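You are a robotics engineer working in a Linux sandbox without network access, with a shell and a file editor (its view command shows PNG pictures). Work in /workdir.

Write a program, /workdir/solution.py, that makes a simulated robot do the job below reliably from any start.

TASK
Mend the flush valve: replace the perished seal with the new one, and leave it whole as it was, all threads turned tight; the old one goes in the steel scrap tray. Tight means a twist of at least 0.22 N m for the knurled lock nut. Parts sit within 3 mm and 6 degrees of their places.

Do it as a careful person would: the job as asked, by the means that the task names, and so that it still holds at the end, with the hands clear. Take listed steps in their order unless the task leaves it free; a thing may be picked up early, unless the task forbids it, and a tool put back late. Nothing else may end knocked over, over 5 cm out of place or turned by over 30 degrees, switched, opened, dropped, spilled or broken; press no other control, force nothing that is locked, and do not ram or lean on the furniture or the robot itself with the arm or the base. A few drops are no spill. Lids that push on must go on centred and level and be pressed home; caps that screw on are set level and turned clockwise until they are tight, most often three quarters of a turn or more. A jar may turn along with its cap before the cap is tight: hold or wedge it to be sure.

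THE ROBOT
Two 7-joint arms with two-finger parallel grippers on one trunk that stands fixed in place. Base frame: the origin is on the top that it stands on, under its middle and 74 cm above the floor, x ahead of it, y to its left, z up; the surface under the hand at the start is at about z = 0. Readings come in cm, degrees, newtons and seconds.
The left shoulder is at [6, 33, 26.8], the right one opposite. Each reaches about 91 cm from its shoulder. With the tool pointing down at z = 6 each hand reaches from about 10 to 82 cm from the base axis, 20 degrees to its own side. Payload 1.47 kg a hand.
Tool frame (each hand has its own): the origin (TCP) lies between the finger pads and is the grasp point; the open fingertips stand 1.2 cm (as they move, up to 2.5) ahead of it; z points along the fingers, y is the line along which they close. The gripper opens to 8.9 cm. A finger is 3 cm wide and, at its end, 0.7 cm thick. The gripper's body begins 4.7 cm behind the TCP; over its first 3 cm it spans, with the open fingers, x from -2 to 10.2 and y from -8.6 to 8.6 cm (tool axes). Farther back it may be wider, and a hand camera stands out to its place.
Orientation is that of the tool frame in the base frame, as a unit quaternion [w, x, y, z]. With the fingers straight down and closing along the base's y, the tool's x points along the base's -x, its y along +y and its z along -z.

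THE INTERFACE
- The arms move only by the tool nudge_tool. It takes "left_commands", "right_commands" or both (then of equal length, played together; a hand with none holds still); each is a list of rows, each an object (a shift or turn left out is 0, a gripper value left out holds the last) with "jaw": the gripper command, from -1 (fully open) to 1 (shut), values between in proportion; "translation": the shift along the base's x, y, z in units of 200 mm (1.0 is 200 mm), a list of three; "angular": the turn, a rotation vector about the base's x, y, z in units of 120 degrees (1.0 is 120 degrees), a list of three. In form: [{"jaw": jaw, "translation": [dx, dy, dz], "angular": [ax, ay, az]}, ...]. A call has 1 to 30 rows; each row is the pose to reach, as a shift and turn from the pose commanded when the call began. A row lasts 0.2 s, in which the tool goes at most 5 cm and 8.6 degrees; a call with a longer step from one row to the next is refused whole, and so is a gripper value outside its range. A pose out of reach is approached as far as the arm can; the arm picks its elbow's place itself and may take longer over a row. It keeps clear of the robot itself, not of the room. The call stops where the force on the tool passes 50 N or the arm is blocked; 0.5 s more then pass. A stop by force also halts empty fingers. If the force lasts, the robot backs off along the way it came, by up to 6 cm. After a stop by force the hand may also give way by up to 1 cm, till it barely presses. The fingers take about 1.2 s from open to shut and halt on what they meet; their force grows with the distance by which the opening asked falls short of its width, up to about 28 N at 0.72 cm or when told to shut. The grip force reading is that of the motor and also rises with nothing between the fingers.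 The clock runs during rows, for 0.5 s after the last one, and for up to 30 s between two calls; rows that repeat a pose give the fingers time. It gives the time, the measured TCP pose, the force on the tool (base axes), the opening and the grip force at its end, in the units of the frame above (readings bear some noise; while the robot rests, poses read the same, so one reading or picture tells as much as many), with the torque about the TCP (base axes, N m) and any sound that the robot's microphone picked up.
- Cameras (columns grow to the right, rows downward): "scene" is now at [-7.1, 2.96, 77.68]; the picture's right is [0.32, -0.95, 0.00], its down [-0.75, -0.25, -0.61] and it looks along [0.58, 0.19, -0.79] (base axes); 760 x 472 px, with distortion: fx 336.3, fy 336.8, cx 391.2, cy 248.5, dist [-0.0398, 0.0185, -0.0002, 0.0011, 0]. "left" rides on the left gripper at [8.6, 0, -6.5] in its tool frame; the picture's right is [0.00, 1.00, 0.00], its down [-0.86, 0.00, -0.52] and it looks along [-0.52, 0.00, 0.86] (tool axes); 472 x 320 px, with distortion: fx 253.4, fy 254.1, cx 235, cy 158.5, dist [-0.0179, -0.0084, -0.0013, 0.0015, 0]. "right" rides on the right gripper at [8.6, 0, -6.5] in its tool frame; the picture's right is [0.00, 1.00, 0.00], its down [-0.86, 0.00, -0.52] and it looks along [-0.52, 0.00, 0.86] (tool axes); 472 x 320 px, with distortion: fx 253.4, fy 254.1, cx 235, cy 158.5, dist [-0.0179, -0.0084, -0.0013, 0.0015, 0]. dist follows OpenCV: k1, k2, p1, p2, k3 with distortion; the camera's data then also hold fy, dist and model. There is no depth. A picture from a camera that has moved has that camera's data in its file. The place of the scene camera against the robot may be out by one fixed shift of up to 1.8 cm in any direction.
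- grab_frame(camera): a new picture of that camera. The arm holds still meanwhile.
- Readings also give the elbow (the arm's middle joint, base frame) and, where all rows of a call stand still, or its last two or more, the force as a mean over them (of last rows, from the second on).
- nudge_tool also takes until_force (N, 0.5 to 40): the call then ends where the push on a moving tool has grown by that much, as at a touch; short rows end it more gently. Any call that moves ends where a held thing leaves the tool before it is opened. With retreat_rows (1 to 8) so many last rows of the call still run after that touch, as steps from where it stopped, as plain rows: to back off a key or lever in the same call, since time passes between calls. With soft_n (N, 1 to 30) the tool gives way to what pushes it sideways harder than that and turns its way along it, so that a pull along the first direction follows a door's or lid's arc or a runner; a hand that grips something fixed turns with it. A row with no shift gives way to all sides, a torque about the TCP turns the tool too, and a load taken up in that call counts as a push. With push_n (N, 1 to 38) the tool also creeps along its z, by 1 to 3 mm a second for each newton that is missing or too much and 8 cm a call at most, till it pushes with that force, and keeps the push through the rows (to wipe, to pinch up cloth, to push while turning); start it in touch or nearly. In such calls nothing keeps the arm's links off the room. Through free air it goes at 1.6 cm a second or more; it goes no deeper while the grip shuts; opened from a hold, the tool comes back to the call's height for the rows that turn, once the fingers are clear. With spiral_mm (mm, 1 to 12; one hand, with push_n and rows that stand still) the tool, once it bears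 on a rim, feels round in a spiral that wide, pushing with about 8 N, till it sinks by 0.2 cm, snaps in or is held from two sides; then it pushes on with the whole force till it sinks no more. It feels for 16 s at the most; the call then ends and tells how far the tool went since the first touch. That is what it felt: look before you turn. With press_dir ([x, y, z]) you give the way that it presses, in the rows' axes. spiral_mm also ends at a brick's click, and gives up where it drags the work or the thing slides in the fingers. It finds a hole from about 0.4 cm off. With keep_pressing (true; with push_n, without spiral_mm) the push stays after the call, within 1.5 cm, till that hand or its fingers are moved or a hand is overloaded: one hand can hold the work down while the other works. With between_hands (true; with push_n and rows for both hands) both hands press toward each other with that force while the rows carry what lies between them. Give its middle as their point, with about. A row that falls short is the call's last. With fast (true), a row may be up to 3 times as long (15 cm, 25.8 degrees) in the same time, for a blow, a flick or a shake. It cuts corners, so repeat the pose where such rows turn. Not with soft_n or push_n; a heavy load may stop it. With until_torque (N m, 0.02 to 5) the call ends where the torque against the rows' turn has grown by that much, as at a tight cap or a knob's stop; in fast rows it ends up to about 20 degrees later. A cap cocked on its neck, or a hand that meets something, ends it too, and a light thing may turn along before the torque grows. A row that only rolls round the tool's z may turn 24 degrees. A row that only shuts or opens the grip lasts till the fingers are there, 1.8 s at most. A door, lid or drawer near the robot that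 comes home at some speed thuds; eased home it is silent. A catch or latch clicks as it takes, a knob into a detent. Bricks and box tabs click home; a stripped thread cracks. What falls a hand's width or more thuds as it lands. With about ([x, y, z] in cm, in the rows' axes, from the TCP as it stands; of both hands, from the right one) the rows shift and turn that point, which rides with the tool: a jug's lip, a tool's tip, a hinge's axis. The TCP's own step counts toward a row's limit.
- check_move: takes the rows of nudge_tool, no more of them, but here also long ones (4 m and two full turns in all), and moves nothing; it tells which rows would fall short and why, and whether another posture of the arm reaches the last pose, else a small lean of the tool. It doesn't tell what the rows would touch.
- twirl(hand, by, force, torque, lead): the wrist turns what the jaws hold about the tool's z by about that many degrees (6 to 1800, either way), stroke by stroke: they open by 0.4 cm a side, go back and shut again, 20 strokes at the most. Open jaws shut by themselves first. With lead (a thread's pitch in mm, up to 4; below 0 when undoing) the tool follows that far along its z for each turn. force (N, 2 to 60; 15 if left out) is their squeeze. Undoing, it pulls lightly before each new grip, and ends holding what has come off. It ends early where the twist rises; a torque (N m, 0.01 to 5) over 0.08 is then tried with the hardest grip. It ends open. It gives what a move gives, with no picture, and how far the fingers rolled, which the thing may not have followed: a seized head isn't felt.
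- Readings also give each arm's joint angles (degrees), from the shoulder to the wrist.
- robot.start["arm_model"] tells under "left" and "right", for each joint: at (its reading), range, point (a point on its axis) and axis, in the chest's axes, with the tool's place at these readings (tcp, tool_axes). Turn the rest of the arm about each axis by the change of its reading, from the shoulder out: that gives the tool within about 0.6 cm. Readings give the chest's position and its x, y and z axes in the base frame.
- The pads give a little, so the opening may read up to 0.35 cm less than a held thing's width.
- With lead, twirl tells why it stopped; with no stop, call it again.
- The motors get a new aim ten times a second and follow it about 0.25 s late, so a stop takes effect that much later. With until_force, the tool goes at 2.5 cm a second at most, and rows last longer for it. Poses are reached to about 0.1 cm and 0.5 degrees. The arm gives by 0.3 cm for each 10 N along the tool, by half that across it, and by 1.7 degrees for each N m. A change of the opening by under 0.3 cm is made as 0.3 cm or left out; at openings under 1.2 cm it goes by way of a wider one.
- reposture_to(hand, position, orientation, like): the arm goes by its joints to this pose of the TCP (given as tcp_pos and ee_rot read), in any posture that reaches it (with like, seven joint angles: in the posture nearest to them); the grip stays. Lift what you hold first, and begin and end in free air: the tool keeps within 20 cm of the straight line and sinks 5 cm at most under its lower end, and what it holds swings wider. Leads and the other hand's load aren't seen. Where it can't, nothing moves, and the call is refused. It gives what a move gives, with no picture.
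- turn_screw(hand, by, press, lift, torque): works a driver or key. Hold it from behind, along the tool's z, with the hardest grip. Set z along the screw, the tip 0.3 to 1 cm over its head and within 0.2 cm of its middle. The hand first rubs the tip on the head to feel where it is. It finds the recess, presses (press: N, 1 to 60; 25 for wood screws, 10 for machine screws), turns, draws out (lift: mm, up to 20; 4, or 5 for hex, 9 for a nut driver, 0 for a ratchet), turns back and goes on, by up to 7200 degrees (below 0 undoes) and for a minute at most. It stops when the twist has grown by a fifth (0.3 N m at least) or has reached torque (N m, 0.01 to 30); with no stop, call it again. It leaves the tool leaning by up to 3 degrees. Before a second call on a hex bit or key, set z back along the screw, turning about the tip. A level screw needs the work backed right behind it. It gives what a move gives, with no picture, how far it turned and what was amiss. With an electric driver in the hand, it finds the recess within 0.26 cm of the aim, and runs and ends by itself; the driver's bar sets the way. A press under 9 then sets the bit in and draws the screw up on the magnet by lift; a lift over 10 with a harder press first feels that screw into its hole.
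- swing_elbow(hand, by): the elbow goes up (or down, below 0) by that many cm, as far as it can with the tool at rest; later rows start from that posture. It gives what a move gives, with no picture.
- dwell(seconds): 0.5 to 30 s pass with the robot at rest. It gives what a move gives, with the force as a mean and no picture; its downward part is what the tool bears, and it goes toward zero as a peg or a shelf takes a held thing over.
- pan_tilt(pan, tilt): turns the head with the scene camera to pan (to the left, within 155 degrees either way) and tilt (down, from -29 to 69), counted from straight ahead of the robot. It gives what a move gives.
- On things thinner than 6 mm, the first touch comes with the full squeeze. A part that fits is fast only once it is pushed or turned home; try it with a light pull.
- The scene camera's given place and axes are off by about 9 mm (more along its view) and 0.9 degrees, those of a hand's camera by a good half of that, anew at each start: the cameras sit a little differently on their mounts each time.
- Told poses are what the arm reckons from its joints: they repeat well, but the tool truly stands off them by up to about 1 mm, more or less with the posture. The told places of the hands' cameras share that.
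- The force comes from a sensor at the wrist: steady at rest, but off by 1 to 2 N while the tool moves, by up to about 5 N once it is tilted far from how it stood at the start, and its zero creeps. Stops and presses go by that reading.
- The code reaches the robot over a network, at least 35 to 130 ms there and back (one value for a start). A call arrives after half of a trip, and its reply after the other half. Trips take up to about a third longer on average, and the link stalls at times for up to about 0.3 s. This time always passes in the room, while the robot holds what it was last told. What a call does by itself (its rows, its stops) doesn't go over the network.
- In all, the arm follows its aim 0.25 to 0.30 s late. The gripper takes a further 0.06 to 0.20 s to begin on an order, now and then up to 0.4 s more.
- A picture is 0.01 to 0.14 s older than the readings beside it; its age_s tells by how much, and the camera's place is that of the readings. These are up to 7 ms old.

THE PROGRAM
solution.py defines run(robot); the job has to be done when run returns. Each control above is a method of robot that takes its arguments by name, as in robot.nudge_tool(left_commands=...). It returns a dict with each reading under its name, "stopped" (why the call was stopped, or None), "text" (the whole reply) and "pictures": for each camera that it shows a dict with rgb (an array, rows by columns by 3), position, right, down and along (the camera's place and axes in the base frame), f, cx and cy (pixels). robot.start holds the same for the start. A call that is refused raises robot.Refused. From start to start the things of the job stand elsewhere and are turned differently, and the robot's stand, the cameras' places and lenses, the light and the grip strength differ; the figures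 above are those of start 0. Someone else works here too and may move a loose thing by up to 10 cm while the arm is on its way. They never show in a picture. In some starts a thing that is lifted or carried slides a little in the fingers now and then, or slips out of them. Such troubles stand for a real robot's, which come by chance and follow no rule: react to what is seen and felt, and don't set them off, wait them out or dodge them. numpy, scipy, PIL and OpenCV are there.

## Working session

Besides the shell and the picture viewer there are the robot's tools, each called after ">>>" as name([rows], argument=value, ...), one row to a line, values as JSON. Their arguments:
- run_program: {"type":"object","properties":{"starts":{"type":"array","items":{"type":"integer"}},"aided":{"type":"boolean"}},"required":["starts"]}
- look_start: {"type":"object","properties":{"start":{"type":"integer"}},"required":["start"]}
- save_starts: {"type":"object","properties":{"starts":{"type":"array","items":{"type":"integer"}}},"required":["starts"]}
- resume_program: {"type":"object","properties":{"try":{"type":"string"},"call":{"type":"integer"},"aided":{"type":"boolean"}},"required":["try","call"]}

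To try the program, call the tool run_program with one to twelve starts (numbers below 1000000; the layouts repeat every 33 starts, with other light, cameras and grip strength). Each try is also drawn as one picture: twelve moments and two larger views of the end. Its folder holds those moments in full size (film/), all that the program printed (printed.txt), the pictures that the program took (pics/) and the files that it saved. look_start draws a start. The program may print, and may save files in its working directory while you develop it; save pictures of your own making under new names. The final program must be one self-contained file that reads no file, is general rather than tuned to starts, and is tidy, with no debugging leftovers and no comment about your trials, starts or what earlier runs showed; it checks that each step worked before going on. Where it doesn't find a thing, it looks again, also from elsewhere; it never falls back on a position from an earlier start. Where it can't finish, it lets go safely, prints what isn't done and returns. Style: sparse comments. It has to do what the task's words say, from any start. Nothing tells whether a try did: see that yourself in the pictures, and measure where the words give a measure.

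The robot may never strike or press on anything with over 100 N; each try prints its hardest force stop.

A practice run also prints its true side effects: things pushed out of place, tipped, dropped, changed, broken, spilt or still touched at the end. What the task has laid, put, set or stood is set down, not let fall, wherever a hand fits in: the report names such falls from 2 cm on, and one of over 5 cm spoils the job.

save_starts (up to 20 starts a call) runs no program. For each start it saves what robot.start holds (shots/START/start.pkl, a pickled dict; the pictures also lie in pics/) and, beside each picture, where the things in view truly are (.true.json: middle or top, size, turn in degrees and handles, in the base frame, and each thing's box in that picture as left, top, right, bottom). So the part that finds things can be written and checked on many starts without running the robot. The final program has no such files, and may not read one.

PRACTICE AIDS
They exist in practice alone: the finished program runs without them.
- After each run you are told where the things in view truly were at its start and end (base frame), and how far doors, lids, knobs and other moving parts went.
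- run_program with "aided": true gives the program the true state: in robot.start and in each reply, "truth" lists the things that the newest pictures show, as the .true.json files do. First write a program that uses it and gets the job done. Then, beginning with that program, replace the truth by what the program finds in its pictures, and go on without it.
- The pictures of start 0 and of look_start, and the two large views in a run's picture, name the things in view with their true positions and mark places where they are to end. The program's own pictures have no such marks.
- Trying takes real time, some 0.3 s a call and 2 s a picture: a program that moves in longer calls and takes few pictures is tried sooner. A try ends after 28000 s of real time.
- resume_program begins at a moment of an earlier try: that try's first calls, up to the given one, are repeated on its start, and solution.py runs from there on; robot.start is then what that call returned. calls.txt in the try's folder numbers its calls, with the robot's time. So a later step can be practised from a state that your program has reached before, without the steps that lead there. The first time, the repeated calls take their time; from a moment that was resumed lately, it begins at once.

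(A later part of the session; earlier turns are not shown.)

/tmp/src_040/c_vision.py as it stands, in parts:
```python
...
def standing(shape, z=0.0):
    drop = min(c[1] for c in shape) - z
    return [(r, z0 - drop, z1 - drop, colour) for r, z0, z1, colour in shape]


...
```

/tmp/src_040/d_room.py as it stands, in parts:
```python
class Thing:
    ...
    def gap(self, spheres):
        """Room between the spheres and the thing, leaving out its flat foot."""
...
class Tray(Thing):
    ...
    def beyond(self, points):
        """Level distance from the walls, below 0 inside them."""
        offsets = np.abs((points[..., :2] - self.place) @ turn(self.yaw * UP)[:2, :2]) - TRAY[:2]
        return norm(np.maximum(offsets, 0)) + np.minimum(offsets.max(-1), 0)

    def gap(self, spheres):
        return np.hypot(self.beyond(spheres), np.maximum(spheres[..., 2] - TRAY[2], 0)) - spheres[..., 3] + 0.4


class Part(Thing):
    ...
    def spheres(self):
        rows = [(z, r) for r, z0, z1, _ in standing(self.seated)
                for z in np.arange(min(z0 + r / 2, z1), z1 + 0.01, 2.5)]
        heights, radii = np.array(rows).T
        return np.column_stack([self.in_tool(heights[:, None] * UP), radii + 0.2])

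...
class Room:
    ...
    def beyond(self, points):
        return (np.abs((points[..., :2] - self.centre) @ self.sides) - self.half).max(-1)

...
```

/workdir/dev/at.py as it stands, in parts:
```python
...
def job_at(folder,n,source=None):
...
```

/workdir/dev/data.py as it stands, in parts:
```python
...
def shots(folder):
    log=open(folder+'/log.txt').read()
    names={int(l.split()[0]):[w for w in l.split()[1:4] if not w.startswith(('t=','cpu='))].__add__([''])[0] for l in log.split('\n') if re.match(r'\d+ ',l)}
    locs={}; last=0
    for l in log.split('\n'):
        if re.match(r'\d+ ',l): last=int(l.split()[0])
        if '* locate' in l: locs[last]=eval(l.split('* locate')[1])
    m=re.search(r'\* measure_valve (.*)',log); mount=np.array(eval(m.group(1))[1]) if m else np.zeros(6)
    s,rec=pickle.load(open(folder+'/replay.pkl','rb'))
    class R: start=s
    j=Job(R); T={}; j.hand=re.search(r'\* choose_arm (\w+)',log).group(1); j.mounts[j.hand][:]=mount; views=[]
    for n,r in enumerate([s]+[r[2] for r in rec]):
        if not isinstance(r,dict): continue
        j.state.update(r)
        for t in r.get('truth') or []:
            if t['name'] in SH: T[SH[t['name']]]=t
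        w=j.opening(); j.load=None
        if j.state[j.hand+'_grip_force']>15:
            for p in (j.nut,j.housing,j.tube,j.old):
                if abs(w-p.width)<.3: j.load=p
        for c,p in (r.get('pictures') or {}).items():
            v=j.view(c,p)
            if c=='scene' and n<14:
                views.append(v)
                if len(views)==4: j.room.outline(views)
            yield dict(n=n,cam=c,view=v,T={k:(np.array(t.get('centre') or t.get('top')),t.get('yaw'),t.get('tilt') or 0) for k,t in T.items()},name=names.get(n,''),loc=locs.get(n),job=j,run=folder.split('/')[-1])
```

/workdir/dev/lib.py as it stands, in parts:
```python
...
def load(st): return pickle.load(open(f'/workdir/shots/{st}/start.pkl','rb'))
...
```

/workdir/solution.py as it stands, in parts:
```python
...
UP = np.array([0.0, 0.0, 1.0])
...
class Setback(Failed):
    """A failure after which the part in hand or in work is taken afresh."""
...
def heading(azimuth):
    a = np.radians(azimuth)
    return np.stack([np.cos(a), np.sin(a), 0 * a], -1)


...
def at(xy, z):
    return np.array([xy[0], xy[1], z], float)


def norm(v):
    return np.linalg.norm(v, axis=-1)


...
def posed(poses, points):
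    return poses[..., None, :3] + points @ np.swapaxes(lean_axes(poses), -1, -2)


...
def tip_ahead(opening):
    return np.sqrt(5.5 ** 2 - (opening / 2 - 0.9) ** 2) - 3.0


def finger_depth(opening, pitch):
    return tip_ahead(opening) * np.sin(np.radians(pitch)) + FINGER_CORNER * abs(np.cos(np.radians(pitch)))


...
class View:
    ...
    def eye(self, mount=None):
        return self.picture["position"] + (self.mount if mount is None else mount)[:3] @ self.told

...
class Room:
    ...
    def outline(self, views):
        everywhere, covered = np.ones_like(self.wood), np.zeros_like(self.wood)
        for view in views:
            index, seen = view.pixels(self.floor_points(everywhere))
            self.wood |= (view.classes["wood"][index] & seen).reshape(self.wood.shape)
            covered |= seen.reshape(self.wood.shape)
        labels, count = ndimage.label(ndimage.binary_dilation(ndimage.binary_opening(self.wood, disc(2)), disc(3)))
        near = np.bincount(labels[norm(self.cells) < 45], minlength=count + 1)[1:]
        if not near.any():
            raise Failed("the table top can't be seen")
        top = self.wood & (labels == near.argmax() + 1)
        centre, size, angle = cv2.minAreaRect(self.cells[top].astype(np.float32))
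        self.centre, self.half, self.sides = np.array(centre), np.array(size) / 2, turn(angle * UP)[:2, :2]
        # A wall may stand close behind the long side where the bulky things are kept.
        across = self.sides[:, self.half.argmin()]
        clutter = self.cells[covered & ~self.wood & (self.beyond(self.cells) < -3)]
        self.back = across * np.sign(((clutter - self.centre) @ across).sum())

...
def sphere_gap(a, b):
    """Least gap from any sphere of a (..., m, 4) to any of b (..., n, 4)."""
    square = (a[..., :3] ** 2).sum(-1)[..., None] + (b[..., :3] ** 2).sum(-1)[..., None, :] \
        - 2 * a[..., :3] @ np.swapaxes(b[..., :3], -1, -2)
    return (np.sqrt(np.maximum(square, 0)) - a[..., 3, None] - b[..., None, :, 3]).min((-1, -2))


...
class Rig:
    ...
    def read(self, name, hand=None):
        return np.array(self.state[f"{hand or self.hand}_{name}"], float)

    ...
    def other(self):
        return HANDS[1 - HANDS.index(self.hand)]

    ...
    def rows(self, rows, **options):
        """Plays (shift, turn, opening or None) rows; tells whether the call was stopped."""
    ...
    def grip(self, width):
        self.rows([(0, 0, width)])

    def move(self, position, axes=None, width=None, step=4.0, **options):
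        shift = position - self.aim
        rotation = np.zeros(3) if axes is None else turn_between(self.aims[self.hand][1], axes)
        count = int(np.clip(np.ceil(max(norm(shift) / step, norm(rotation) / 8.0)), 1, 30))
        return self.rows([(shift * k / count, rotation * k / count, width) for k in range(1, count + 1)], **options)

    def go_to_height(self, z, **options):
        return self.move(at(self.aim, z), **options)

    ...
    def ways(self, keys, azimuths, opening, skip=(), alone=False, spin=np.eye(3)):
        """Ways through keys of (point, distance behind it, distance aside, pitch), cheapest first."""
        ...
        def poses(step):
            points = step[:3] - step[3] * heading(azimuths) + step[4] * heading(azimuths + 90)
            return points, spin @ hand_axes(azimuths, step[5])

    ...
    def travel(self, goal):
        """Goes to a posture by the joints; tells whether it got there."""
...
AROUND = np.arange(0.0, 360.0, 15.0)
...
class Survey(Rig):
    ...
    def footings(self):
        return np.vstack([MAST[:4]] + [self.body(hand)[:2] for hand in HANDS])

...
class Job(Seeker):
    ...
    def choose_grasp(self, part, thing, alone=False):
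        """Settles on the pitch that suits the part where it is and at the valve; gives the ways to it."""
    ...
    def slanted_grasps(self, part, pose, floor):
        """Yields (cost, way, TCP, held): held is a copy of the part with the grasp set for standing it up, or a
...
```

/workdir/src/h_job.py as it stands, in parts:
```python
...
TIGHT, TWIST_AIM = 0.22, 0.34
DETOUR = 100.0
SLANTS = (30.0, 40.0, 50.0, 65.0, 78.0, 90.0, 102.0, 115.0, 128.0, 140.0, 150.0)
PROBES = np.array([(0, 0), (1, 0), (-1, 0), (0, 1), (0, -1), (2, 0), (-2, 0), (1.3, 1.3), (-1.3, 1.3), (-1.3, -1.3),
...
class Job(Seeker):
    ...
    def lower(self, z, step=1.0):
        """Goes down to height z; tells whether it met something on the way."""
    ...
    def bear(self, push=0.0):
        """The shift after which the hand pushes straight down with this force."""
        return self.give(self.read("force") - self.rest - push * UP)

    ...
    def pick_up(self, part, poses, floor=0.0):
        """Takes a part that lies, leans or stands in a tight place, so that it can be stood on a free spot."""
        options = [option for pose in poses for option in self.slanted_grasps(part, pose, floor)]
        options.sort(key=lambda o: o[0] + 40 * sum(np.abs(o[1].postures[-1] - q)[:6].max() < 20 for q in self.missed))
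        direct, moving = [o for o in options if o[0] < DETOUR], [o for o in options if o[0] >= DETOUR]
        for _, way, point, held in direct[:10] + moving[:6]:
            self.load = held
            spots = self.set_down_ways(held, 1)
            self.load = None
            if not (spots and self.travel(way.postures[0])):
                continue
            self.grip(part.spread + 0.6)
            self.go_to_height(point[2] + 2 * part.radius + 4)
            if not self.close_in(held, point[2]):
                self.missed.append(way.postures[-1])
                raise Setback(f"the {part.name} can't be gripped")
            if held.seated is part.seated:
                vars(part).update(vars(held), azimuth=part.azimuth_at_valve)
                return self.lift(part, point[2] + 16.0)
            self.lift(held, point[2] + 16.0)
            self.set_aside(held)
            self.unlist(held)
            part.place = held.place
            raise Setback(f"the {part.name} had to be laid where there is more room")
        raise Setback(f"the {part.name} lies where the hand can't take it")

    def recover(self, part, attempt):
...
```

```bash
cd /workdir && ls runs/041_start53/pics | grep -v json | tail -32 | tr '\n' ' '; cat dev/mont.py | head -30
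```

```text
130_right.png 140_right.png 159_right.png 174_right.png 190_right.png 199_right.png 207_right.png 211_right.png 220_right.png 233_right.png 235_right.png 244_right.png 254_right.png 256_right.png 269_right.png 271_right.png 273_right.png 278_right.png 280_right.png 283_right.png 287_right.png 290_right.png 292_right.png 296_right.png 298_right.png 301_right.png 306_right.png 308_right.png 311_right.png 315_right.png 317_right.png 321_right.png import sys,cv2,numpy as np
def mont(files,out,cols=2,scale=1.0,labels=None):
    ims=[cv2.imread(f) if isinstance(f,str) else f for f in files]
    ims=[cv2.resize(i,None,fx=scale,fy=scale,interpolation=cv2.INTER_CUBIC if scale>1 else cv2.INTER_AREA) for i in ims]
    h=max(i.shape[0] for i in ims); w=max(i.shape[1] for i in ims)
    rows=(len(ims)+cols-1)//cols
    M=np.zeros((rows*h,cols*w,3),np.uint8)
    for k,i in enumerate(ims):
        r,c=divmod(k,cols)
        M[r*h:r*h+i.shape[0],c*w:c*w+i.shape[1]]=i
        lab=labels[k] if labels else (files[k][-28:] if isinstance(files[k],str) else str(k))
        cv2.putText(M,str(lab),(c*w+3,r*h+12),0,0.42,(0,255,0),1)
    cv2.imwrite(out,M)
if __name__=='__main__':
    mont(sys.argv[4:],sys.argv[1],int(sys.argv[2]),float(sys.argv[3]))
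```

```bash
cd /workdir && P=runs/041_start53/pics; python3 dev/mont.py /tmp/m.png 3 1.1 $P/269_right.png $P/271_right.png $P/273_right.png $P/280_right.png $P/283_right.png $P/292_right.png $P/308_right.png $P/315_right.png $P/321_right.png
```

```text
(no output)
```

View /tmp/m.png

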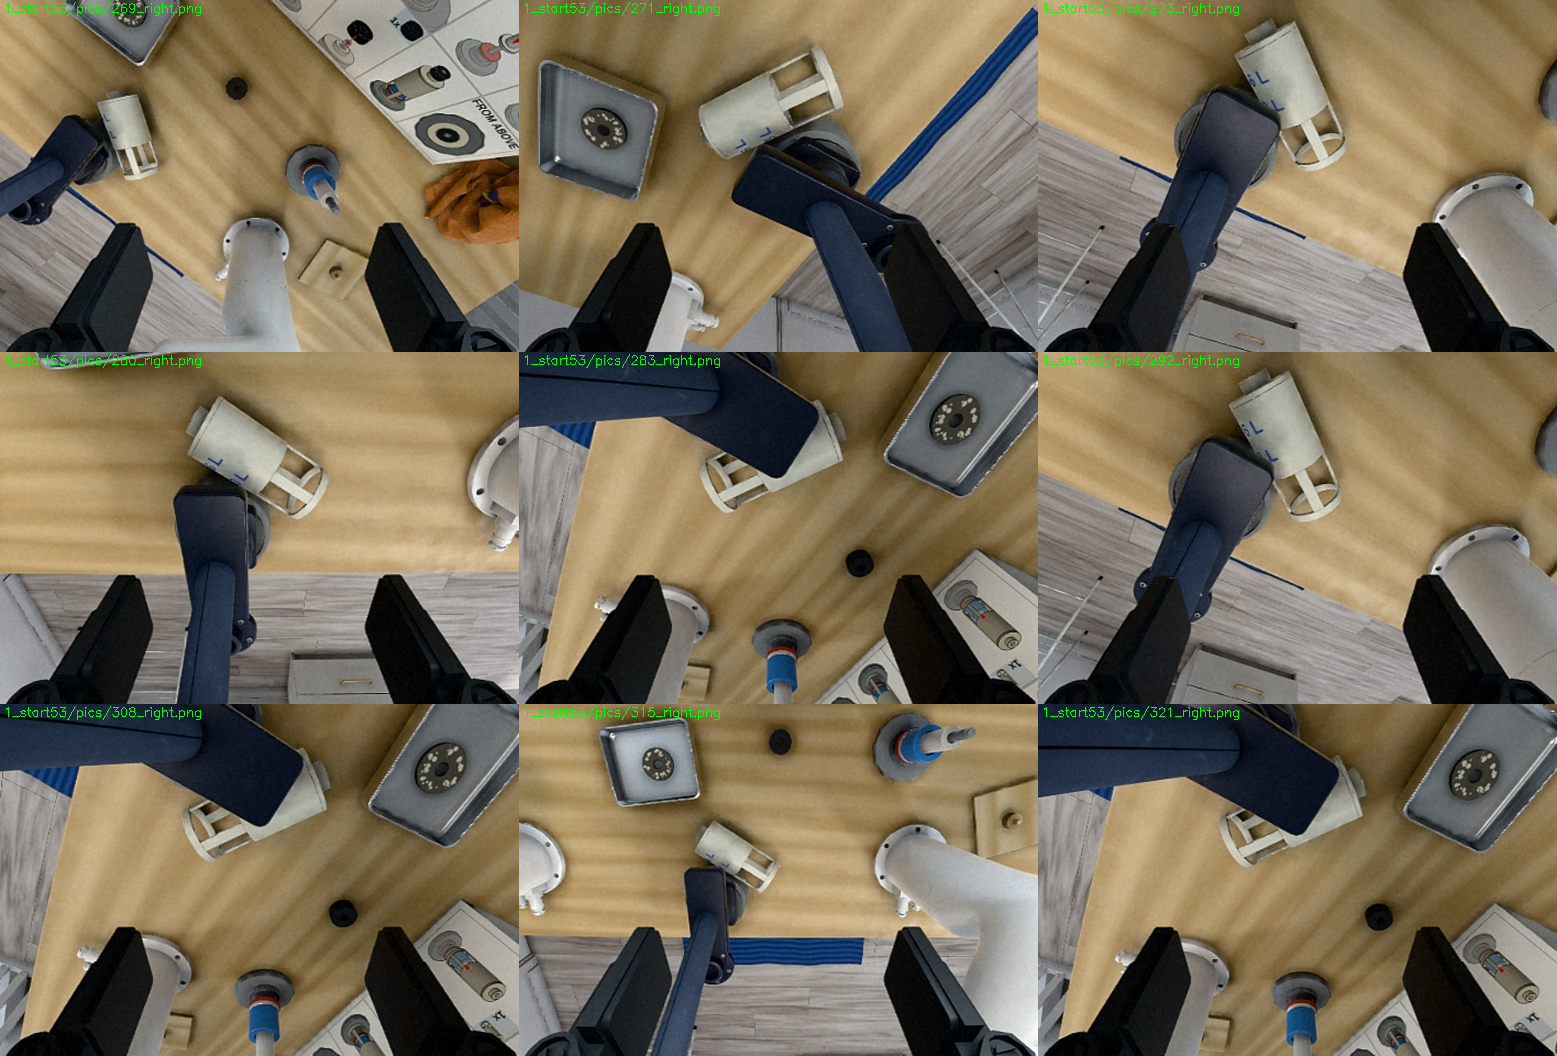

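```bash
cd /workdir && cat src/a_geom.py; grep -n "def footings" -A8 src/*.py; grep -n "^def " src/c_vision.py; sed -n 1,32p src/c_vision.py; grep -n "^def lean_axes" -A32 src/c_vision.py
```

```text
"""Replaces the seal of a flush valve: strips the valve, swaps the seal, rebuilds it and tightens the nut."""
import contextlib
import copy
import itertools

import cv2
import numpy as np
from scipy import ndimage, optimize
from scipy.sparse import csgraph
from scipy.spatial.transform import Rotation

# Lengths are in cm, angles in degrees, forces in N.
UP = np.array([0.0, 0.0, 1.0])
HANDS = ("left", "right")


class Failed(Exception):
    pass


class Setback(Failed):
    """A failure after which the part in hand or in work is taken afresh."""


def turn(vector):
    return Rotation.from_rotvec(vector, degrees=True).as_matrix()


def turn_between(r0, r1):
    return Rotation.from_matrix(r1 @ np.swapaxes(r0, -1, -2)).as_rotvec(degrees=True)


def from_quat(q):
    return Rotation.from_quat([q[1], q[2], q[3], q[0]]).as_matrix()


def to_quat(r):
    x, y, z, w = Rotation.from_matrix(r).as_quat()
    return [float(w), float(x), float(y), float(z)]


def hand_axes(azimuth, pitch=90.0):
    """Fingers point toward azimuth and down by pitch; the camera trails behind and under them."""
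    a, p = np.radians(np.broadcast_arrays(azimuth, pitch))
    z = np.stack([np.cos(a) * np.cos(p), np.sin(a) * np.cos(p), -np.sin(p)], -1)
    x = -np.stack([np.cos(a) * np.sin(p), np.sin(a) * np.sin(p), np.cos(p)], -1)
    return np.stack([x, np.cross(z, x), z], -1)


def heading(azimuth):
    a = np.radians(azimuth)
    return np.stack([np.cos(a), np.sin(a), 0 * a], -1)


def azimuth_of(r):
    return float(np.degrees(np.arctan2(-r[0, 1], r[1, 1])))


def wrap(angle):
    return (angle + 180.0) % 360.0 - 180.0


def at(xy, z):
    return np.array([xy[0], xy[1], z], float)


def norm(v):
    return np.linalg.norm(v, axis=-1)


def best_of(scored):
    return max(scored, key=lambda entry: entry[0])


def poses_at(places, z=0.0, lean=(0.0, 0.0)):
    """A round part's pose is a point and a lean, which is a turn about a level axis."""
    places = np.asarray(places)[..., :2]
    return np.concatenate([places, np.broadcast_to([z, *lean], places.shape[:-1] + (3,))], -1)


def lean_axes(poses):
    return turn(poses[..., [3, 4, 4]] * [1, 1, 0])


def end_for_end(pose):
    return poses_at(pose, pose[2], pose[3:] * (1 - 180 / norm(pose[3:])))


def posed(poses, points):
    return poses[..., None, :3] + points @ np.swapaxes(lean_axes(poses), -1, -2)
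src/f_survey.py:20:    def footings(self):
src/f_survey.py-21-        return np.vstack([MAST[:4]] + [self.body(hand)[:2] for hand in HANDS])
src/f_survey.py-22-
src/f_survey.py-23-    def places_for(self, thing, step):
src/f_survey.py-24-        centre, reach = (thing.place, 12) if self.score[thing] > CERTAIN else (self.room.centre, norm(self.room.half))
src/f_survey.py-25-        places = grid_around(centre, reach, step)
src/f_survey.py-26-        taken = [(foot[:2], foot[3]) for foot in self.footings()]
src/f_survey.py-27-        taken += [(t.place, t.radius) for t, score in self.score.items() if t is not thing and score > CERTAIN]
src/f_survey.py-28-        free = self.room.beyond(places) < -2
14:def standing(shape, z=0.0):
19:def body_of(shape):
24:def cast(shape, eye, rays, shrink=0.0):
40:def ring(radius, z, count):
45:def hulls_of(shape):
49:def grid_around(centre, reach, step):
288:def peaks(poses, scores, least, count):
296:def likeness(views, shape, poses):
303:def variants(guises, pose):
311:def fit_colours(views, shape, pose, random):
320:def fit_edges(views, shape, pose, free, reaches, guesses=None):
338:def matches(view, shape, poses, count):
348:def calibrate(views, shape, place):


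# Parts as stacked cylinders (radius, bottom, top, colour), at their heights in the whole valve.
BASE = [(4.65, 0.0, 1.2, "grey"), (2.1, 1.2, 3.2, None), (0.42, 3.2, 16.1, None)]
OLD_SEAL = [(2.35, 3.2, 3.7, "grey")]
NEW_SEAL = [(2.35, 3.2, 3.7, "red")]
TUBE = [(2.2, 3.7, 4.2, None), (2.15, 4.2, 7.8, "blue"), (1.2, 7.8, 12.7, "pale")]
HOUSING = [(2.9, 1.2, 5.5, None), (2.9, 5.5, 13.35, "pale"), (1.3, 13.35, 14.4, "pale")]
NUT = [(1.67, 14.4, 16.0, "dark")]
TRAY = (6.5, 5.5, 2.8)
ROD_TOP, PEG_SEAT, BOARD_TOP, TRAY_FLOOR = 16.1, 2.0, 0.8, 0.4


def standing(shape, z=0.0):
    drop = min(c[1] for c in shape) - z
    return [(r, z0 - drop, z1 - drop, colour) for r, z0, z1, colour in shape]


def body_of(shape):
    """The coloured cylinder by which a shape is picked out."""
    return max((c for c in shape if c[3] and c[0] > 1.5), key=lambda c: c[2])


def cast(shape, eye, rays, shrink=0.0):
    """Distance (in ray lengths) to the first cylinder hit, and that cylinder's index or -1."""
    a = rays[..., 0] ** 2 + rays[..., 1] ** 2 + 1e-9
    b = (eye[..., 0] * rays[..., 0] + eye[..., 1] * rays[..., 1]) / a
    c = b * b - (eye[..., 0] ** 2 + eye[..., 1] ** 2) / a
    rise = np.where(np.abs(rays[..., 2]) < 1e-6, 1e-6, rays[..., 2])
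    nearest, index = np.full(a.shape, np.inf), np.full(a.shape, -1)
    for i, (r, z0, z1, _) in enumerate(shape):
        half = np.sqrt(np.maximum(c + (r - shrink) ** 2 / a, 0))
```

```bash
cd /workdir && python3 - <<'E'
p='src/h_job.py'
s=open(p).read()
def rep(a,b):
    global s
    assert s.count(a)==1,(a,s.count(a))
    s=s.replace(a,b)
rep("DETOUR = 100.0\n","DETOUR, SWEEP = 100.0, 8.0\n")
rep('''        raise Setback(f"the {part.name} lies where the hand can't take it")
''','''        self.sweep_out(part, poses[0])
        raise Setback(f"the {part.name} had to be pushed to where there is more room")

    def room_round(self, spheres):
        gaps = [thing.gap(spheres) for thing in self.things]
        gaps += [self.room.gap(spheres), -self.room.beyond(spheres) - spheres[..., 3]]
        return np.minimum(np.min(gaps, (0, -1)), sphere_gap(spheres, self.footings()))

    def sweeps(self, part, pose):
        """Yields (cost, way, shift): ways for the shut fingertips to go down behind the part and push it clear."""
        heights, radii = slices(part.guises[0])
        balls = np.column_stack([posed(pose, heights[:, None] * UP), radii])
        offsets, arm = balls[:, :3] - pose[:3], self.arms[self.hand]
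        for along, across in zip(heading(AROUND[::2]), heading(AROUND[::2] + 90)):
            rooms = self.room_round(balls + np.linspace(0, SWEEP - 1, 5)[:, None, None] * np.append(along, 0))
            if rooms[-1] < rooms[0] + 2 or rooms.min() < min(rooms[0], 1.0) - 0.5:
                continue
            for lane in np.unique(np.round(np.ptp(offsets @ across) / 3)) * np.array([-1, 0, 1]):
                chords = (radii + 2.2) ** 2 - (offsets @ across - lane) ** 2
                start = pose[:3] + lane * across + (offsets @ along - np.sqrt(np.abs(chords)))[chords > 0].min() * along
                for pitch in (50.0, 70.0, 90.0, 110.0, 130.0):
                    behind, z = tip_ahead(0.0) * np.cos(np.radians(pitch)), finger_depth(0.0, pitch)
                    points = at(start, z + 14), at(start, z), at(start + SWEEP * along, z)
                    for way in self.ways([(point, behind, 0.0, pitch) for point in points], AROUND[::2], 0.0):
                        if sphere_gap(arm.spheres(way.postures[:-2], 0.0), balls).min() > 0:
                            cost = way.cost + 0.2 * abs(pitch - 90) + 3 * abs(lane) - 8 * min(rooms[-1], 8)
                            yield cost, way, SWEEP * along
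                            break

    def sweep_out(self, part, pose):
        self.grip(0)
        for _, way, shift in sorted(self.sweeps(part, pose), key=lambda option: option[0])[:8]:
            if not self.travel(way.postures[0]):
                continue
            above, self.rest = self.aim, self.read("force")
            if not self.lower(above[2] - 13) and self.lower(above[2] - 15, 0.25):
                self.rows([((self.bear()[2] + 0.1) * UP, 0, None)])
                self.move(self.aim + shift, step=0.5, until_force=8.0)
                self.move(self.aim - 0.1 * shift + 0.3 * UP)
                part.place = pose[:2] + shift[:2]
                return self.go_to_height(above[2])
            self.move(above)
        raise Setback(f"the {part.name} lies where the hand can't take it")
''')
rep("for lane in np.unique(np.round(np.ptp(offsets @ across) / 3)) * np.array([-1, 0, 1]):","for lane in np.unique(np.round(np.ptp(offsets @ across) * np.array([-0.35, 0, 0.35]))):")
open(p,'w').write(s)

p='src/d_room.py'
s=open(p).read()
rep('''        rows = [(z, r) for r, z0, z1, _ in standing(self.seated)
                for z in np.arange(min(z0 + r / 2, z1), z1 + 0.01, 2.5)]
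        heights, radii = np.array(rows).T
''','''        heights, radii = slices(standing(self.seated))
''')
open(p,'w').write(s)
p='src/c_vision.py'
s=open(p).read()
rep('''def body_of(shape):''','''def slices(shape):
    """Heights and radii of spheres that fill the shape."""
    return np.array([(z, r) for r, z0, z1, _ in shape for z in np.arange(min(z0 + r / 2, z1), z1 + 0.01, 2.5)]).T


def body_of(shape):''')
open(p,'w').write(s)
E
dev/build.sh dev/log.py
cat > /tmp/sw.py <<'E'
import sys,time; sys.path.insert(0,'/workdir/dev')
from at import *
j,g=job_at('/workdir/runs/041_start53',237,'/workdir/solution.py')
np=g['np']
pose=np.array([7.39, -3.4, 2.96, -75.08, 50.51])
print([t.name for t in j.things]); j.things=[t for t in j.things if t.name!='housing']
t=time.time(); o=sorted(j.sweeps(j.housing,pose),key=lambda o:o[0]); print(len(o),time.time()-t)
for c,w,s in o[:12]:
    p,r=j.arms[j.hand].pose(w.postures[-3]); print(round(c,1),round(w.cost,1),w.azimuth,p.round(1),r[:,2].round(2),s.round(1),w.postures[-3].round())
E
python3 /tmp/sw.py
```

```text
2207 solution.py
Trying again: the housing slipped out of the fingers
['valve', 'seal board', 'scrap tray', 'lock nut']
2 1.8265104293823242
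42.3 56.9 210.0 [10.7  5.9  2.8] [-0.56 -0.32 -0.77] [-0. -8.  0.] [ 69.  28.   1. 117.  26.  69.  23.]
45.4 60.0 30.0 [10.7  5.9  2.8] [-0.56 -0.32 -0.77] [-0. -8.  0.] [  69.   28.    1.  117.   26.   69. -157.]
```

```bash
cd /workdir && nproc && cat > /tmp/sw2.py <<'E'
import sys,time,pickle,re; sys.path.insert(0,'/workdir/dev')
from at import *
from multiprocessing import Pool
def one(folder):
    L=open(folder+'/log.txt').read().split('\n')
    # last moment when the housing is about to be taken back
    ns=[int(l.split()[0]) for l in L if re.match(r'\d+ .* take\.lift',l)]
    with contextlib.redirect_stdout(io.StringIO()):
        j,g=job_at(folder,ns[2]+1,'/workdir/solution.py')
    np=g['np']; rng=np.random.default_rng(1); norm=g['norm']; out=[]
    j.load=None; j.state[j.hand+'_opening']=8.9
    def graspable(part,pose):
        part.place=pose[:2]; part.shape=g['standing'](part.seated)
        if not pose[3:].any() and j.choose_grasp(part,part): return True
        return next(j.slanted_grasps(part,pose,g['body_of'](part.guises[0])[2]+part.length/2+0.3 if part is j.tube else 0.0),None) is not None
    base=list(j.things)
    centre=(j.valve.place+j.housing.place)/2
    while len(out)<40:
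        part=[j.housing,j.tube,j.nut,j.spare][len(out)%4]
        j.things=[t for t in base if t is not part]
        p=centre+rng.normal(0,13,2)
        lying=part.length>2 or (part is j.nut and rng.uniform()<0.3)
        pose=g['poses_at'](p,part.radius,90*g['heading'](rng.uniform(0,360))[:2]) if lying else g['poses_at'](p,part.length/2)
        h,r=g['slices'](part.guises[0]); balls=np.column_stack([g['posed'](pose,h[:,None]*g['UP']),r])
        if j.room_round(balls)<-0.3: continue
        keep=part.place
        if graspable(part,pose): res='ok'
        else:
            res='stuck'; q=pose.copy()
            for k in range(2):
                o=sorted(j.sweeps(part,q),key=lambda o:o[0])
                if not o: break
                q[:3]+=o[0][2]*7/8; res='swept, still stuck'
                if graspable(part,q): res='swept ok'; break
        part.place=keep
        out.append((folder[-8:],part.name,res,pose.round(1).tolist(),round(float(norm(p-j.arms[j.hand].shoulder[:2])),1),round(float(norm(p)),1),round(float(j.room_round(balls)),1)))
    return out
if __name__=='__main__':
    import glob,collections
    F=sorted(glob.glob('/workdir/runs/039_start*'))+sorted(glob.glob('/workdir/runs/040_start8*'))
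    def safe(f):
        try: return one(f)
        except Exception as e: print(f,repr(e)); return []
    with Pool(int(sys.argv[1])) as P: R=sum(P.map(safe,F,1),[])
    pickle.dump(R,open('/tmp/sw2.pkl','wb'))
    print(sorted(collections.Counter((r[1],r[2]) for r in R).items()))
    for r in R:
        if 'stuck' in r[2]: print(r)
E
time python3 /tmp/sw2.py $(nproc)
```

```text
2
/workdir/runs/039_start69 AssertionError((23, 'reposture_to', 'pan_tilt'))
[(('housing', 'ok'), 180), (('housing', 'stuck'), 9), (('housing', 'swept ok'), 1), (('lock nut', 'ok'), 149), (('lock nut', 'stuck'), 37), (('lock nut', 'swept ok'), 4), (('new seal', 'ok'), 154), (('new seal', 'stuck'), 32), (('new seal', 'swept ok'), 4), (('overflow tube', 'ok'), 150), (('overflow tube', 'stuck'), 28), (('overflow tube', 'swept ok'), 12)]
('_start70', 'overflow tube', 'stuck', [5.7, -22.9, 2.2, -29.5, 85.0], 10.1, 23.6, 1.1)
('_start70', 'lock nut', 'stuck', [5.1, -24.1, 0.8, 0.0, 0.0], 8.9, 24.7, 0.7)
('_start70', 'new seal', 'stuck', [6.4, -21.7, 0.2, 0.0, 0.0], 11.3, 22.6, -0.0)
('_start70', 'overflow tube', 'stuck', [-0.9, -24.9, 2.2, 89.9, 4.0], 10.7, 24.9, 1.1)
('_start70', 'new seal', 'stuck', [17.9, -26.8, 0.2, 0.0, 0.0], 13.4, 32.3, 0.2)
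('_start70', 'new seal', 'stuck', [13.9, -26.6, 0.2, 0.0, 0.0], 10.2, 30.0, 1.3)
('_start70', 'new seal', 'stuck', [14.1, -24.1, 0.2, 0.0, 0.0], 12.0, 27.9, 3.1)
('_start70', 'overflow tube', 'stuck', [15.5, -30.1, 2.2, -45.8, -77.5], 9.9, 33.8, 0.8)
('_start70', 'lock nut', 'stuck', [8.7, -25.3, 0.8, 0.0, 0.0], 8.2, 26.8, -0.0)
('_start70', 'housing', 'stuck', [0.2, -9.9, 2.9, -25.2, 86.4], 23.8, 9.9, 1.3)
('_start70', 'overflow tube', 'stuck', [18.0, -28.5, 2.2, -56.7, -69.9], 12.8, 33.7, 1.3)
('_start70', 'lock nut', 'stuck', [14.4, -19.4, 0.8, 0.0, 0.0], 16.0, 24.1, 2.8)
('_start70', 'overflow tube', 'stuck', [31.2, -8.3, 2.2, -89.1, 12.9], 35.3, 32.3, 0.7)
('_start71', 'housing', 'stuck', [46.4, -1.3, 2.9, 3.8, 89.9], 53.0, 46.5, 1.1)
('_start71', 'overflow tube', 'stuck', [68.7, 10.7, 2.2, 51.5, -73.8], 66.5, 69.5, 0.1)
('_start72', 'lock nut', 'stuck', [86.8, 2.0, 1.7, -19.0, 88.0], 86.5, 86.8, 0.2)
('_start73', 'lock nut', 'stuck', [15.1, -17.7, 0.8, 0.0, 0.0], 17.8, 23.3, -0.0)
('_start73', 'housing', 'stuck', [28.1, -5.0, 2.9, 87.4, -21.5], 35.7, 28.6, 0.1)
('_start73', 'overflow tube', 'stuck', [15.5, -28.7, 2.2, 29.1, -85.2], 10.4, 32.6, 0.1)
('_start73', 'new seal', 'stuck', [-4.9, -22.1, 0.2, 0.0, 0.0], 15.4, 22.7, -0.0)
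('_start73', 'lock nut', 'stuck', [10.1, -21.4, 0.8, 0.0, 0.0], 12.3, 23.7, 3.4)
('_start73', 'overflow tube', 'stuck', [27.1, -13.1, 2.2, 29.8, 84.9], 29.0, 30.1, -0.1)
('_start73', 'lock nut', 'stuck', [-8.4, 4.7, 1.7, 80.7, 39.9], 40.4, 9.6, 2.4)
('_start73', 'new seal', 'stuck', [13.2, -20.6, 0.2, 0.0, 0.0], 14.4, 24.4, 2.3)
('_start73', 'new seal', 'stuck', [22.1, -25.7, 0.2, 0.0, 0.0], 17.7, 33.9, 4.4)
('_start73', 'lock nut', 'stuck', [13.5, -24.0, 0.8, 0.0, 0.0], 11.7, 27.6, 3.5)
('_start74', 'overflow tube', 'stuck', [14.7, 2.5, 2.2, 89.9, 4.0], 31.7, 14.9, 0.9)
('_start74', 'new seal', 'stuck', [26.5, -12.7, 0.2, 0.0, 0.0], 50.1, 29.4, 0.9)
('_start74', 'new seal', 'stuck', [24.4, 2.0, 0.2, 0.0, 0.0], 36.0, 24.5, 0.4)
('_start74', 'housing', 'stuck', [28.7, -4.4, 2.9, 78.2, -44.5], 43.7, 29.0, 0.5)
('_start75', 'new seal', 'stuck', [50.8, -3.4, 0.2, 0.0, 0.0], 57.8, 50.9, 1.4)
('_start75', 'new seal', 'stuck', [32.8, -8.3, 0.2, 0.0, 0.0], 49.3, 33.9, 0.1)
('_start75', 'overflow tube', 'stuck', [56.7, 0.3, 2.2, 51.5, -73.8], 60.3, 56.7, 0.1)
('_start75', 'overflow tube', 'stuck', [44.9, 9.3, 2.2, -90.0, -2.2], 45.5, 45.8, 2.5)
('_start76', 'new seal', 'stuck', [41.1, -4.4, 0.2, 0.0, 0.0], 51.3, 41.3, 0.0)
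('_start77', 'new seal', 'stuck', [54.9, -1.6, 0.2, 0.0, 0.0], 59.9, 54.9, 1.3)
('_start77', 'lock nut', 'stuck', [55.1, 0.5, 0.8, 0.0, 0.0], 58.8, 55.1, 1.9)
('_start79', 'overflow tube', 'stuck', [23.4, -31.3, 2.2, -89.6, 8.4], 17.5, 39.1, 0.8)
('_start79', 'housing', 'stuck', [23.7, -34.3, 2.9, 38.1, -81.5], 17.8, 41.7, 0.0)
('_start79', 'lock nut', 'stuck', [29.1, -21.6, 1.7, -71.5, 54.6], 25.7, 36.2, 3.0)
('_start79', 'lock nut', 'stuck', [21.8, -36.7, 1.7, 7.4, -89.7], 16.3, 42.7, 0.0)
('_start79', 'new seal', 'stuck', [29.4, -41.2, 0.2, 0.0, 0.0], 24.8, 50.6, 0.5)
('_start79', 'lock nut', 'stuck', [22.6, -21.1, 1.7, 10.6, -89.4], 20.4, 30.9, 1.6)
('_start79', 'new seal', 'stuck', [28.8, -24.0, 0.2, 0.0, 0.0], 24.5, 37.5, 2.6)
('_start79', 'lock nut', 'stuck', [32.4, -19.1, 0.8, 0.0, 0.0], 29.8, 37.6, -0.3)
('_start79', 'new seal', 'stuck', [26.0, -35.4, 0.2, 0.0, 0.0], 20.1, 43.9, 1.6)
('_start79', 'overflow tube', 'stuck', [22.9, -25.5, 2.2, -89.9, 3.6], 18.5, 34.2, 3.7)
('_start79', 'lock nut', 'stuck', [31.6, -10.6, 0.8, 0.0, 0.0], 34.0, 33.3, 2.0)
('_start79', 'overflow tube', 'stuck', [14.5, -28.0, 2.2, 80.1, 41.0], 9.9, 31.6, 1.3)
('_start79', 'lock nut', 'stuck', [29.8, -36.1, 1.7, 34.8, 83.0], 24.0, 46.8, 0.8)
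('_start79', 'overflow tube', 'stuck', [27.9, -22.5, 2.2, -42.6, -79.3], 24.3, 35.9, 0.1)
('_start79', 'new seal', 'stuck', [21.0, -25.1, 0.2, 0.0, 0.0], 16.9, 32.7, 5.2)
('_start80', 'lock nut', 'stuck', [48.6, 17.8, 1.7, 55.3, -71.0], 45.2, 51.8, -0.3)
('_start80', 'new seal', 'stuck', [25.7, 32.9, 0.2, 0.0, 0.0], 19.6, 41.8, 2.7)
('_start81', 'overflow tube', 'stuck', [3.3, -22.4, 2.2, -29.5, 85.0], 11.0, 22.6, 1.1)
('_start81', 'new seal', 'stuck', [2.7, -23.6, 0.2, 0.0, 0.0], 10.0, 23.7, 1.1)
('_start81', 'overflow tube', 'stuck', [10.6, -25.7, 2.2, 47.9, 76.2], 8.6, 27.8, 0.1)
('_start81', 'lock nut', 'stuck', [15.7, 7.3, 0.8, 0.0, 0.0], 41.5, 17.3, 1.0)
('_start81', 'new seal', 'stuck', [15.5, -26.3, 0.2, 0.0, 0.0], 11.6, 30.5, 1.8)
('_start81', 'lock nut', 'stuck', [-6.8, 2.6, 1.7, 80.7, 39.9], 37.8, 7.2, 0.1)
('_start81', 'lock nut', 'stuck', [6.3, -24.8, 0.8, 0.0, 0.0], 8.3, 25.6, 0.1)
('_start81', 'lock nut', 'stuck', [1.2, -25.3, 1.7, 48.8, -75.6], 9.1, 25.3, 0.9)
('_start81', 'housing', 'stuck', [15.6, -27.9, 2.9, -56.7, -69.9], 10.9, 32.0, 0.8)
('_start81', 'overflow tube', 'stuck', [15.1, -26.2, 2.2, -85.0, 29.5], 11.4, 30.2, -0.2)
('_start81', 'lock nut', 'stuck', [22.9, -29.3, 0.8, 0.0, 0.0], 17.3, 37.2, 1.8)
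('_start81', 'new seal', 'stuck', [14.1, -22.6, 0.2, 0.0, 0.0], 13.3, 26.6, 2.9)
('_start82', 'lock nut', 'stuck', [49.8, 7.1, 1.7, 88.4, -16.9], 50.8, 50.3, 2.8)
('_start82', 'overflow tube', 'stuck', [51.8, -3.6, 2.2, -13.5, 89.0], 58.6, 51.9, 0.2)
('_start82', 'new seal', 'stuck', [52.1, -2.0, 0.2, 0.0, 0.0], 57.9, 52.1, 2.4)
('_start83', 'lock nut', 'stuck', [22.5, 0.8, 1.7, 29.1, -85.2], 37.6, 22.5, 1.3)
('_start83', 'overflow tube', 'stuck', [9.7, -6.8, 2.2, -79.2, 42.8], 26.5, 11.8, -0.2)
('_start83', 'lock nut', 'stuck', [-7.6, 0.9, 0.8, 0.0, 0.0], 36.6, 7.6, -0.3)
('_start83', 'overflow tube', 'stuck', [11.4, -3.2, 2.2, -79.1, 42.9], 30.3, 11.8, 3.0)
('_start83', 'housing', 'stuck', [8.6, -14.4, 2.9, 78.2, -44.5], 18.8, 16.8, 0.7)
('_start83', 'housing', 'stuck', [10.5, -1.1, 2.9, -89.9, 3.6], 32.2, 10.6, 2.3)
('_start83', 'new seal', 'stuck', [7.1, 6.4, 0.2, 0.0, 0.0], 39.4, 9.6, 0.3)
('_start83', 'new seal', 'stuck', [6.5, -4.2, 0.2, 0.0, 0.0], 28.8, 7.7, 0.0)
('_start84', 'new seal', 'stuck', [-2.3, 7.5, 0.2, 0.0, 0.0], 41.4, 7.9, 0.2)
('_start84', 'lock nut', 'stuck', [2.6, -21.3, 1.7, -79.2, 42.8], 12.2, 21.4, 1.6)
('_start84', 'overflow tube', 'stuck', [1.2, -22.5, 2.2, -28.9, -85.2], 11.6, 22.5, 0.7)
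('_start84', 'new seal', 'stuck', [7.9, -0.2, 0.2, 0.0, 0.0], 32.9, 7.9, 0.2)
('_start84', 'overflow tube', 'stuck', [-8.2, -35.3, 2.2, -84.2, 31.7], 14.4, 36.2, 1.6)
('_start84', 'new seal', 'stuck', [-3.4, -24.4, 0.2, 0.0, 0.0], 12.8, 24.6, 1.3)
('_start84', 'lock nut', 'stuck', [4.5, -25.2, 0.8, 0.0, 0.0], 7.9, 25.6, -0.2)
('_start84', 'overflow tube', 'stuck', [-2.8, -26.3, 2.2, 84.5, 30.9], 11.1, 26.4, -0.0)
('_start84', 'lock nut', 'stuck', [1.1, -23.8, 0.8, 0.0, 0.0], 10.4, 23.8, 2.3)
('_start84', 'housing', 'stuck', [-9.1, -31.8, 2.9, 78.9, 43.3], 15.1, 33.1, 0.2)
('_start84', 'overflow tube', 'stuck', [-3.2, -26.8, 2.2, 40.6, -80.3], 11.1, 27.0, 1.2)
('_start85', 'lock nut', 'stuck', [3.3, 6.5, 0.8, 0.0, 0.0], 39.6, 7.3, 0.2)
('_start85', 'lock nut', 'stuck', [17.7, -26.6, 1.7, 55.3, -71.0], 13.4, 31.9, 0.9)
('_start85', 'new seal', 'stuck', [34.5, -33.9, 0.2, 0.0, 0.0], 28.5, 48.3, -0.1)
('_start85', 'lock nut', 'stuck', [4.0, -21.8, 1.7, 40.9, 80.1], 11.4, 22.2, 1.0)
('_start86', 'new seal', 'stuck', [37.5, -42.6, 0.2, 0.0, 0.0], 33.0, 56.8, -0.1)
('_start86', 'new seal', 'stuck', [14.7, -31.0, 0.2, 0.0, 0.0], 8.9, 34.3, 0.1)
('_start86', 'overflow tube', 'stuck', [7.6, -21.7, 2.2, -58.5, 68.4], 11.4, 23.0, 0.1)
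('_start86', 'lock nut', 'stuck', [19.9, -28.8, 0.8, 0.0, 0.0], 14.6, 35.0, -0.2)
('_start86', 'overflow tube', 'stuck', [19.9, -15.7, 2.2, -71.1, -55.2], 22.2, 25.4, 2.8)
('_start86', 'lock nut', 'stuck', [41.5, 3.4, 0.8, 0.0, 0.0], 50.9, 41.6, 2.5)
('_start87', 'new seal', 'stuck', [19.1, -30.9, 0.2, 0.0, 0.0], 13.3, 36.3, 0.4)
('_start87', 'lock nut', 'stuck', [5.8, -41.4, 1.7, 19.5, 87.9], 8.5, 41.8, 0.3)
('_start87', 'lock nut', 'stuck', [17.3, -30.4, 0.8, 0.0, 0.0], 11.6, 35.0, 2.6)
('_start87', 'lock nut', 'stuck', [19.0, -26.9, 0.8, 0.0, 0.0], 14.4, 32.9, 3.8)
('_start87', 'lock nut', 'stuck', [39.7, -42.3, 0.8, 0.0, 0.0], 35.0, 58.0, 0.9)
('_start87', 'new seal', 'stuck', [33.0, -24.9, 0.2, 0.0, 0.0], 28.2, 41.3, -0.1)
('_start87', 'overflow tube', 'stuck', [14.4, -28.8, 2.2, 86.3, 25.6], 9.3, 32.2, 0.7)
('_start87', 'lock nut', 'stuck', [9.4, -41.7, 1.7, -8.1, 89.6], 9.4, 42.7, 1.2)
real	6m30.831s
user	12m31.541s
sys	0m5.473s
```

```bash
cd /workdir && cat > /tmp/sw3.py <<'E'
import sys,time,pickle,re,collections; sys.path.insert(0,'/workdir/dev')
from at import *
from multiprocessing import Pool
R=[r for r in pickle.load(open('/tmp/sw2.pkl','rb')) if r[2]!='ok']
def state(tag):
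    import glob
    folder=(glob.glob('/workdir/runs/039'+tag)+glob.glob('/workdir/runs/040'+tag))[0]
    L=open(folder+'/log.txt').read().split('\n')
    ns=[int(l.split()[0]) for l in L if re.match(r'\d+ .* take\.lift',l)]
    with contextlib.redirect_stdout(io.StringIO()):
        j,g=job_at(folder,ns[2]+1,'/workdir/solution.py')
    j.load=None; j.state[j.hand+'_opening']=8.9
    return j,g
def one(tag):
    j,g=state(tag); np=g['np']; out=[]
    def graspable(part,pose):
        part.place=pose[:2]; part.shape=g['standing'](part.seated)
        return next(j.slanted_grasps(part,pose,g['body_of'](part.guises[0])[2]+part.length/2+0.3 if part is j.tube else 0.0),None) is not None
    base=list(j.things); ways=j.ways; worker=j.hand
    for r in R:
        if r[0]!=tag: continue
        part={p.name:p for p in (j.housing,j.tube,j.nut,j.spare)}[r[1]]; pose=np.array(r[3]); keep=part.place
        j.things=[t for t in base if t is not part]; res={}
        j.hand=j.other(); j.ways=lambda k,a,o,skip=(),alone=False,spin=np.eye(3): ways(k,a,o,skip,True,spin)
        res['other']=graspable(part,pose); j.hand=worker
        j.ways=lambda k,a,o,skip=(),alone=False,spin=np.eye(3): ways([(k[1][0]+[0,0,5.0],*k[0][1:]),k[1]],a,o,skip,alone,spin)
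        res['short']=graspable(part,pose)
        j.ways=lambda k,a,o,skip=(),alone=False,spin=np.eye(3): ways(k,a,o-1.4,skip,alone,spin)
        res['narrow']=graspable(part,pose)
        j.ways=ways; g['LEAST_GAP']=-1.6
        res['margin']=graspable(part,pose)
        j.ways=lambda k,a,o,skip=(),alone=False,spin=np.eye(3): ways([(k[1][0]+[0,0,5.0],*k[0][1:]),k[1]],a,o-1.4,skip,alone,spin)
        res['all3']=graspable(part,pose)
        g['LEAST_GAP']=-0.7; j.ways=ways; part.place=keep
        res['sweep']=r[2]=='swept ok'
        out.append((r,res))
    return out
if __name__=='__main__':
    with Pool(2) as P: O=sum(P.map(one,sorted({r[0] for r in R}),1),[])
    pickle.dump(O,open('/tmp/sw3.pkl','wb'))
    print(len(O),{k:sum(o[1][k] for o in O) for k in O[0][1]})
    for ks in (('other','sweep'),('other','all3'),('all3','sweep'),('other','all3','sweep')): print(ks,sum(any(o[1][k] for k in ks) for o in O))
    for r,res in O:
        if not any(res.values()): print(r)
E
time python3 /tmp/sw3.py
```

```text
127 {'other': 24, 'short': 5, 'narrow': 18, 'margin': 66, 'all3': 81, 'sweep': 21}
('other', 'sweep') 41
('other', 'all3') 83
('all3', 'sweep') 85
('other', 'all3', 'sweep') 87
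('_start70', 'overflow tube', 'stuck', [5.7, -22.9, 2.2, -29.5, 85.0], 10.1, 23.6, 1.1)
('_start70', 'lock nut', 'stuck', [5.1, -24.1, 0.8, 0.0, 0.0], 8.9, 24.7, 0.7)
('_start70', 'new seal', 'stuck', [6.4, -21.7, 0.2, 0.0, 0.0], 11.3, 22.6, -0.0)
('_start70', 'new seal', 'stuck', [17.9, -26.8, 0.2, 0.0, 0.0], 13.4, 32.3, 0.2)
('_start70', 'overflow tube', 'stuck', [15.5, -30.1, 2.2, -45.8, -77.5], 9.9, 33.8, 0.8)
('_start70', 'lock nut', 'stuck', [8.7, -25.3, 0.8, 0.0, 0.0], 8.2, 26.8, -0.0)
('_start70', 'overflow tube', 'stuck', [31.2, -8.3, 2.2, -89.1, 12.9], 35.3, 32.3, 0.7)
('_start71', 'overflow tube', 'stuck', [68.7, 10.7, 2.2, 51.5, -73.8], 66.5, 69.5, 0.1)
('_start72', 'lock nut', 'stuck', [86.8, 2.0, 1.7, -19.0, 88.0], 86.5, 86.8, 0.2)
('_start73', 'lock nut', 'stuck', [15.1, -17.7, 0.8, 0.0, 0.0], 17.8, 23.3, -0.0)
('_start73', 'housing', 'stuck', [28.1, -5.0, 2.9, 87.4, -21.5], 35.7, 28.6, 0.1)
('_start73', 'overflow tube', 'stuck', [27.1, -13.1, 2.2, 29.8, 84.9], 29.0, 30.1, -0.1)
('_start73', 'lock nut', 'stuck', [-8.4, 4.7, 1.7, 80.7, 39.9], 40.4, 9.6, 2.4)
('_start74', 'new seal', 'stuck', [26.5, -12.7, 0.2, 0.0, 0.0], 50.1, 29.4, 0.9)
('_start75', 'new seal', 'stuck', [50.8, -3.4, 0.2, 0.0, 0.0], 57.8, 50.9, 1.4)
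('_start75', 'new seal', 'stuck', [32.8, -8.3, 0.2, 0.0, 0.0], 49.3, 33.9, 0.1)
('_start75', 'overflow tube', 'stuck', [56.7, 0.3, 2.2, 51.5, -73.8], 60.3, 56.7, 0.1)
('_start79', 'lock nut', 'stuck', [21.8, -36.7, 1.7, 7.4, -89.7], 16.3, 42.7, 0.0)
('_start79', 'new seal', 'stuck', [29.4, -41.2, 0.2, 0.0, 0.0], 24.8, 50.6, 0.5)
('_start79', 'lock nut', 'stuck', [22.6, -21.1, 1.7, 10.6, -89.4], 20.4, 30.9, 1.6)
('_start79', 'lock nut', 'stuck', [32.4, -19.1, 0.8, 0.0, 0.0], 29.8, 37.6, -0.3)
('_start79', 'lock nut', 'stuck', [29.8, -36.1, 1.7, 34.8, 83.0], 24.0, 46.8, 0.8)
('_start81', 'overflow tube', 'stuck', [3.3, -22.4, 2.2, -29.5, 85.0], 11.0, 22.6, 1.1)
('_start81', 'new seal', 'stuck', [2.7, -23.6, 0.2, 0.0, 0.0], 10.0, 23.7, 1.1)
('_start81', 'lock nut', 'stuck', [-6.8, 2.6, 1.7, 80.7, 39.9], 37.8, 7.2, 0.1)
('_start81', 'lock nut', 'stuck', [6.3, -24.8, 0.8, 0.0, 0.0], 8.3, 25.6, 0.1)
('_start82', 'overflow tube', 'stuck', [51.8, -3.6, 2.2, -13.5, 89.0], 58.6, 51.9, 0.2)
('_start83', 'lock nut', 'stuck', [22.5, 0.8, 1.7, 29.1, -85.2], 37.6, 22.5, 1.3)
('_start83', 'lock nut', 'stuck', [-7.6, 0.9, 0.8, 0.0, 0.0], 36.6, 7.6, -0.3)
('_start83', 'housing', 'stuck', [10.5, -1.1, 2.9, -89.9, 3.6], 32.2, 10.6, 2.3)
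('_start84', 'new seal', 'stuck', [-3.4, -24.4, 0.2, 0.0, 0.0], 12.8, 24.6, 1.3)
('_start84', 'lock nut', 'stuck', [4.5, -25.2, 0.8, 0.0, 0.0], 7.9, 25.6, -0.2)
('_start85', 'new seal', 'stuck', [34.5, -33.9, 0.2, 0.0, 0.0], 28.5, 48.3, -0.1)
('_start85', 'lock nut', 'stuck', [4.0, -21.8, 1.7, 40.9, 80.1], 11.4, 22.2, 1.0)
('_start86', 'new seal', 'stuck', [14.7, -31.0, 0.2, 0.0, 0.0], 8.9, 34.3, 0.1)
('_start86', 'overflow tube', 'stuck', [7.6, -21.7, 2.2, -58.5, 68.4], 11.4, 23.0, 0.1)
('_start87', 'lock nut', 'stuck', [5.8, -41.4, 1.7, 19.5, 87.9], 8.5, 41.8, 0.3)
('_start87', 'lock nut', 'stuck', [39.7, -42.3, 0.8, 0.0, 0.0], 35.0, 58.0, 0.9)
real	8m31.821s
user	15m59.729s
sys	0m6.632s
```

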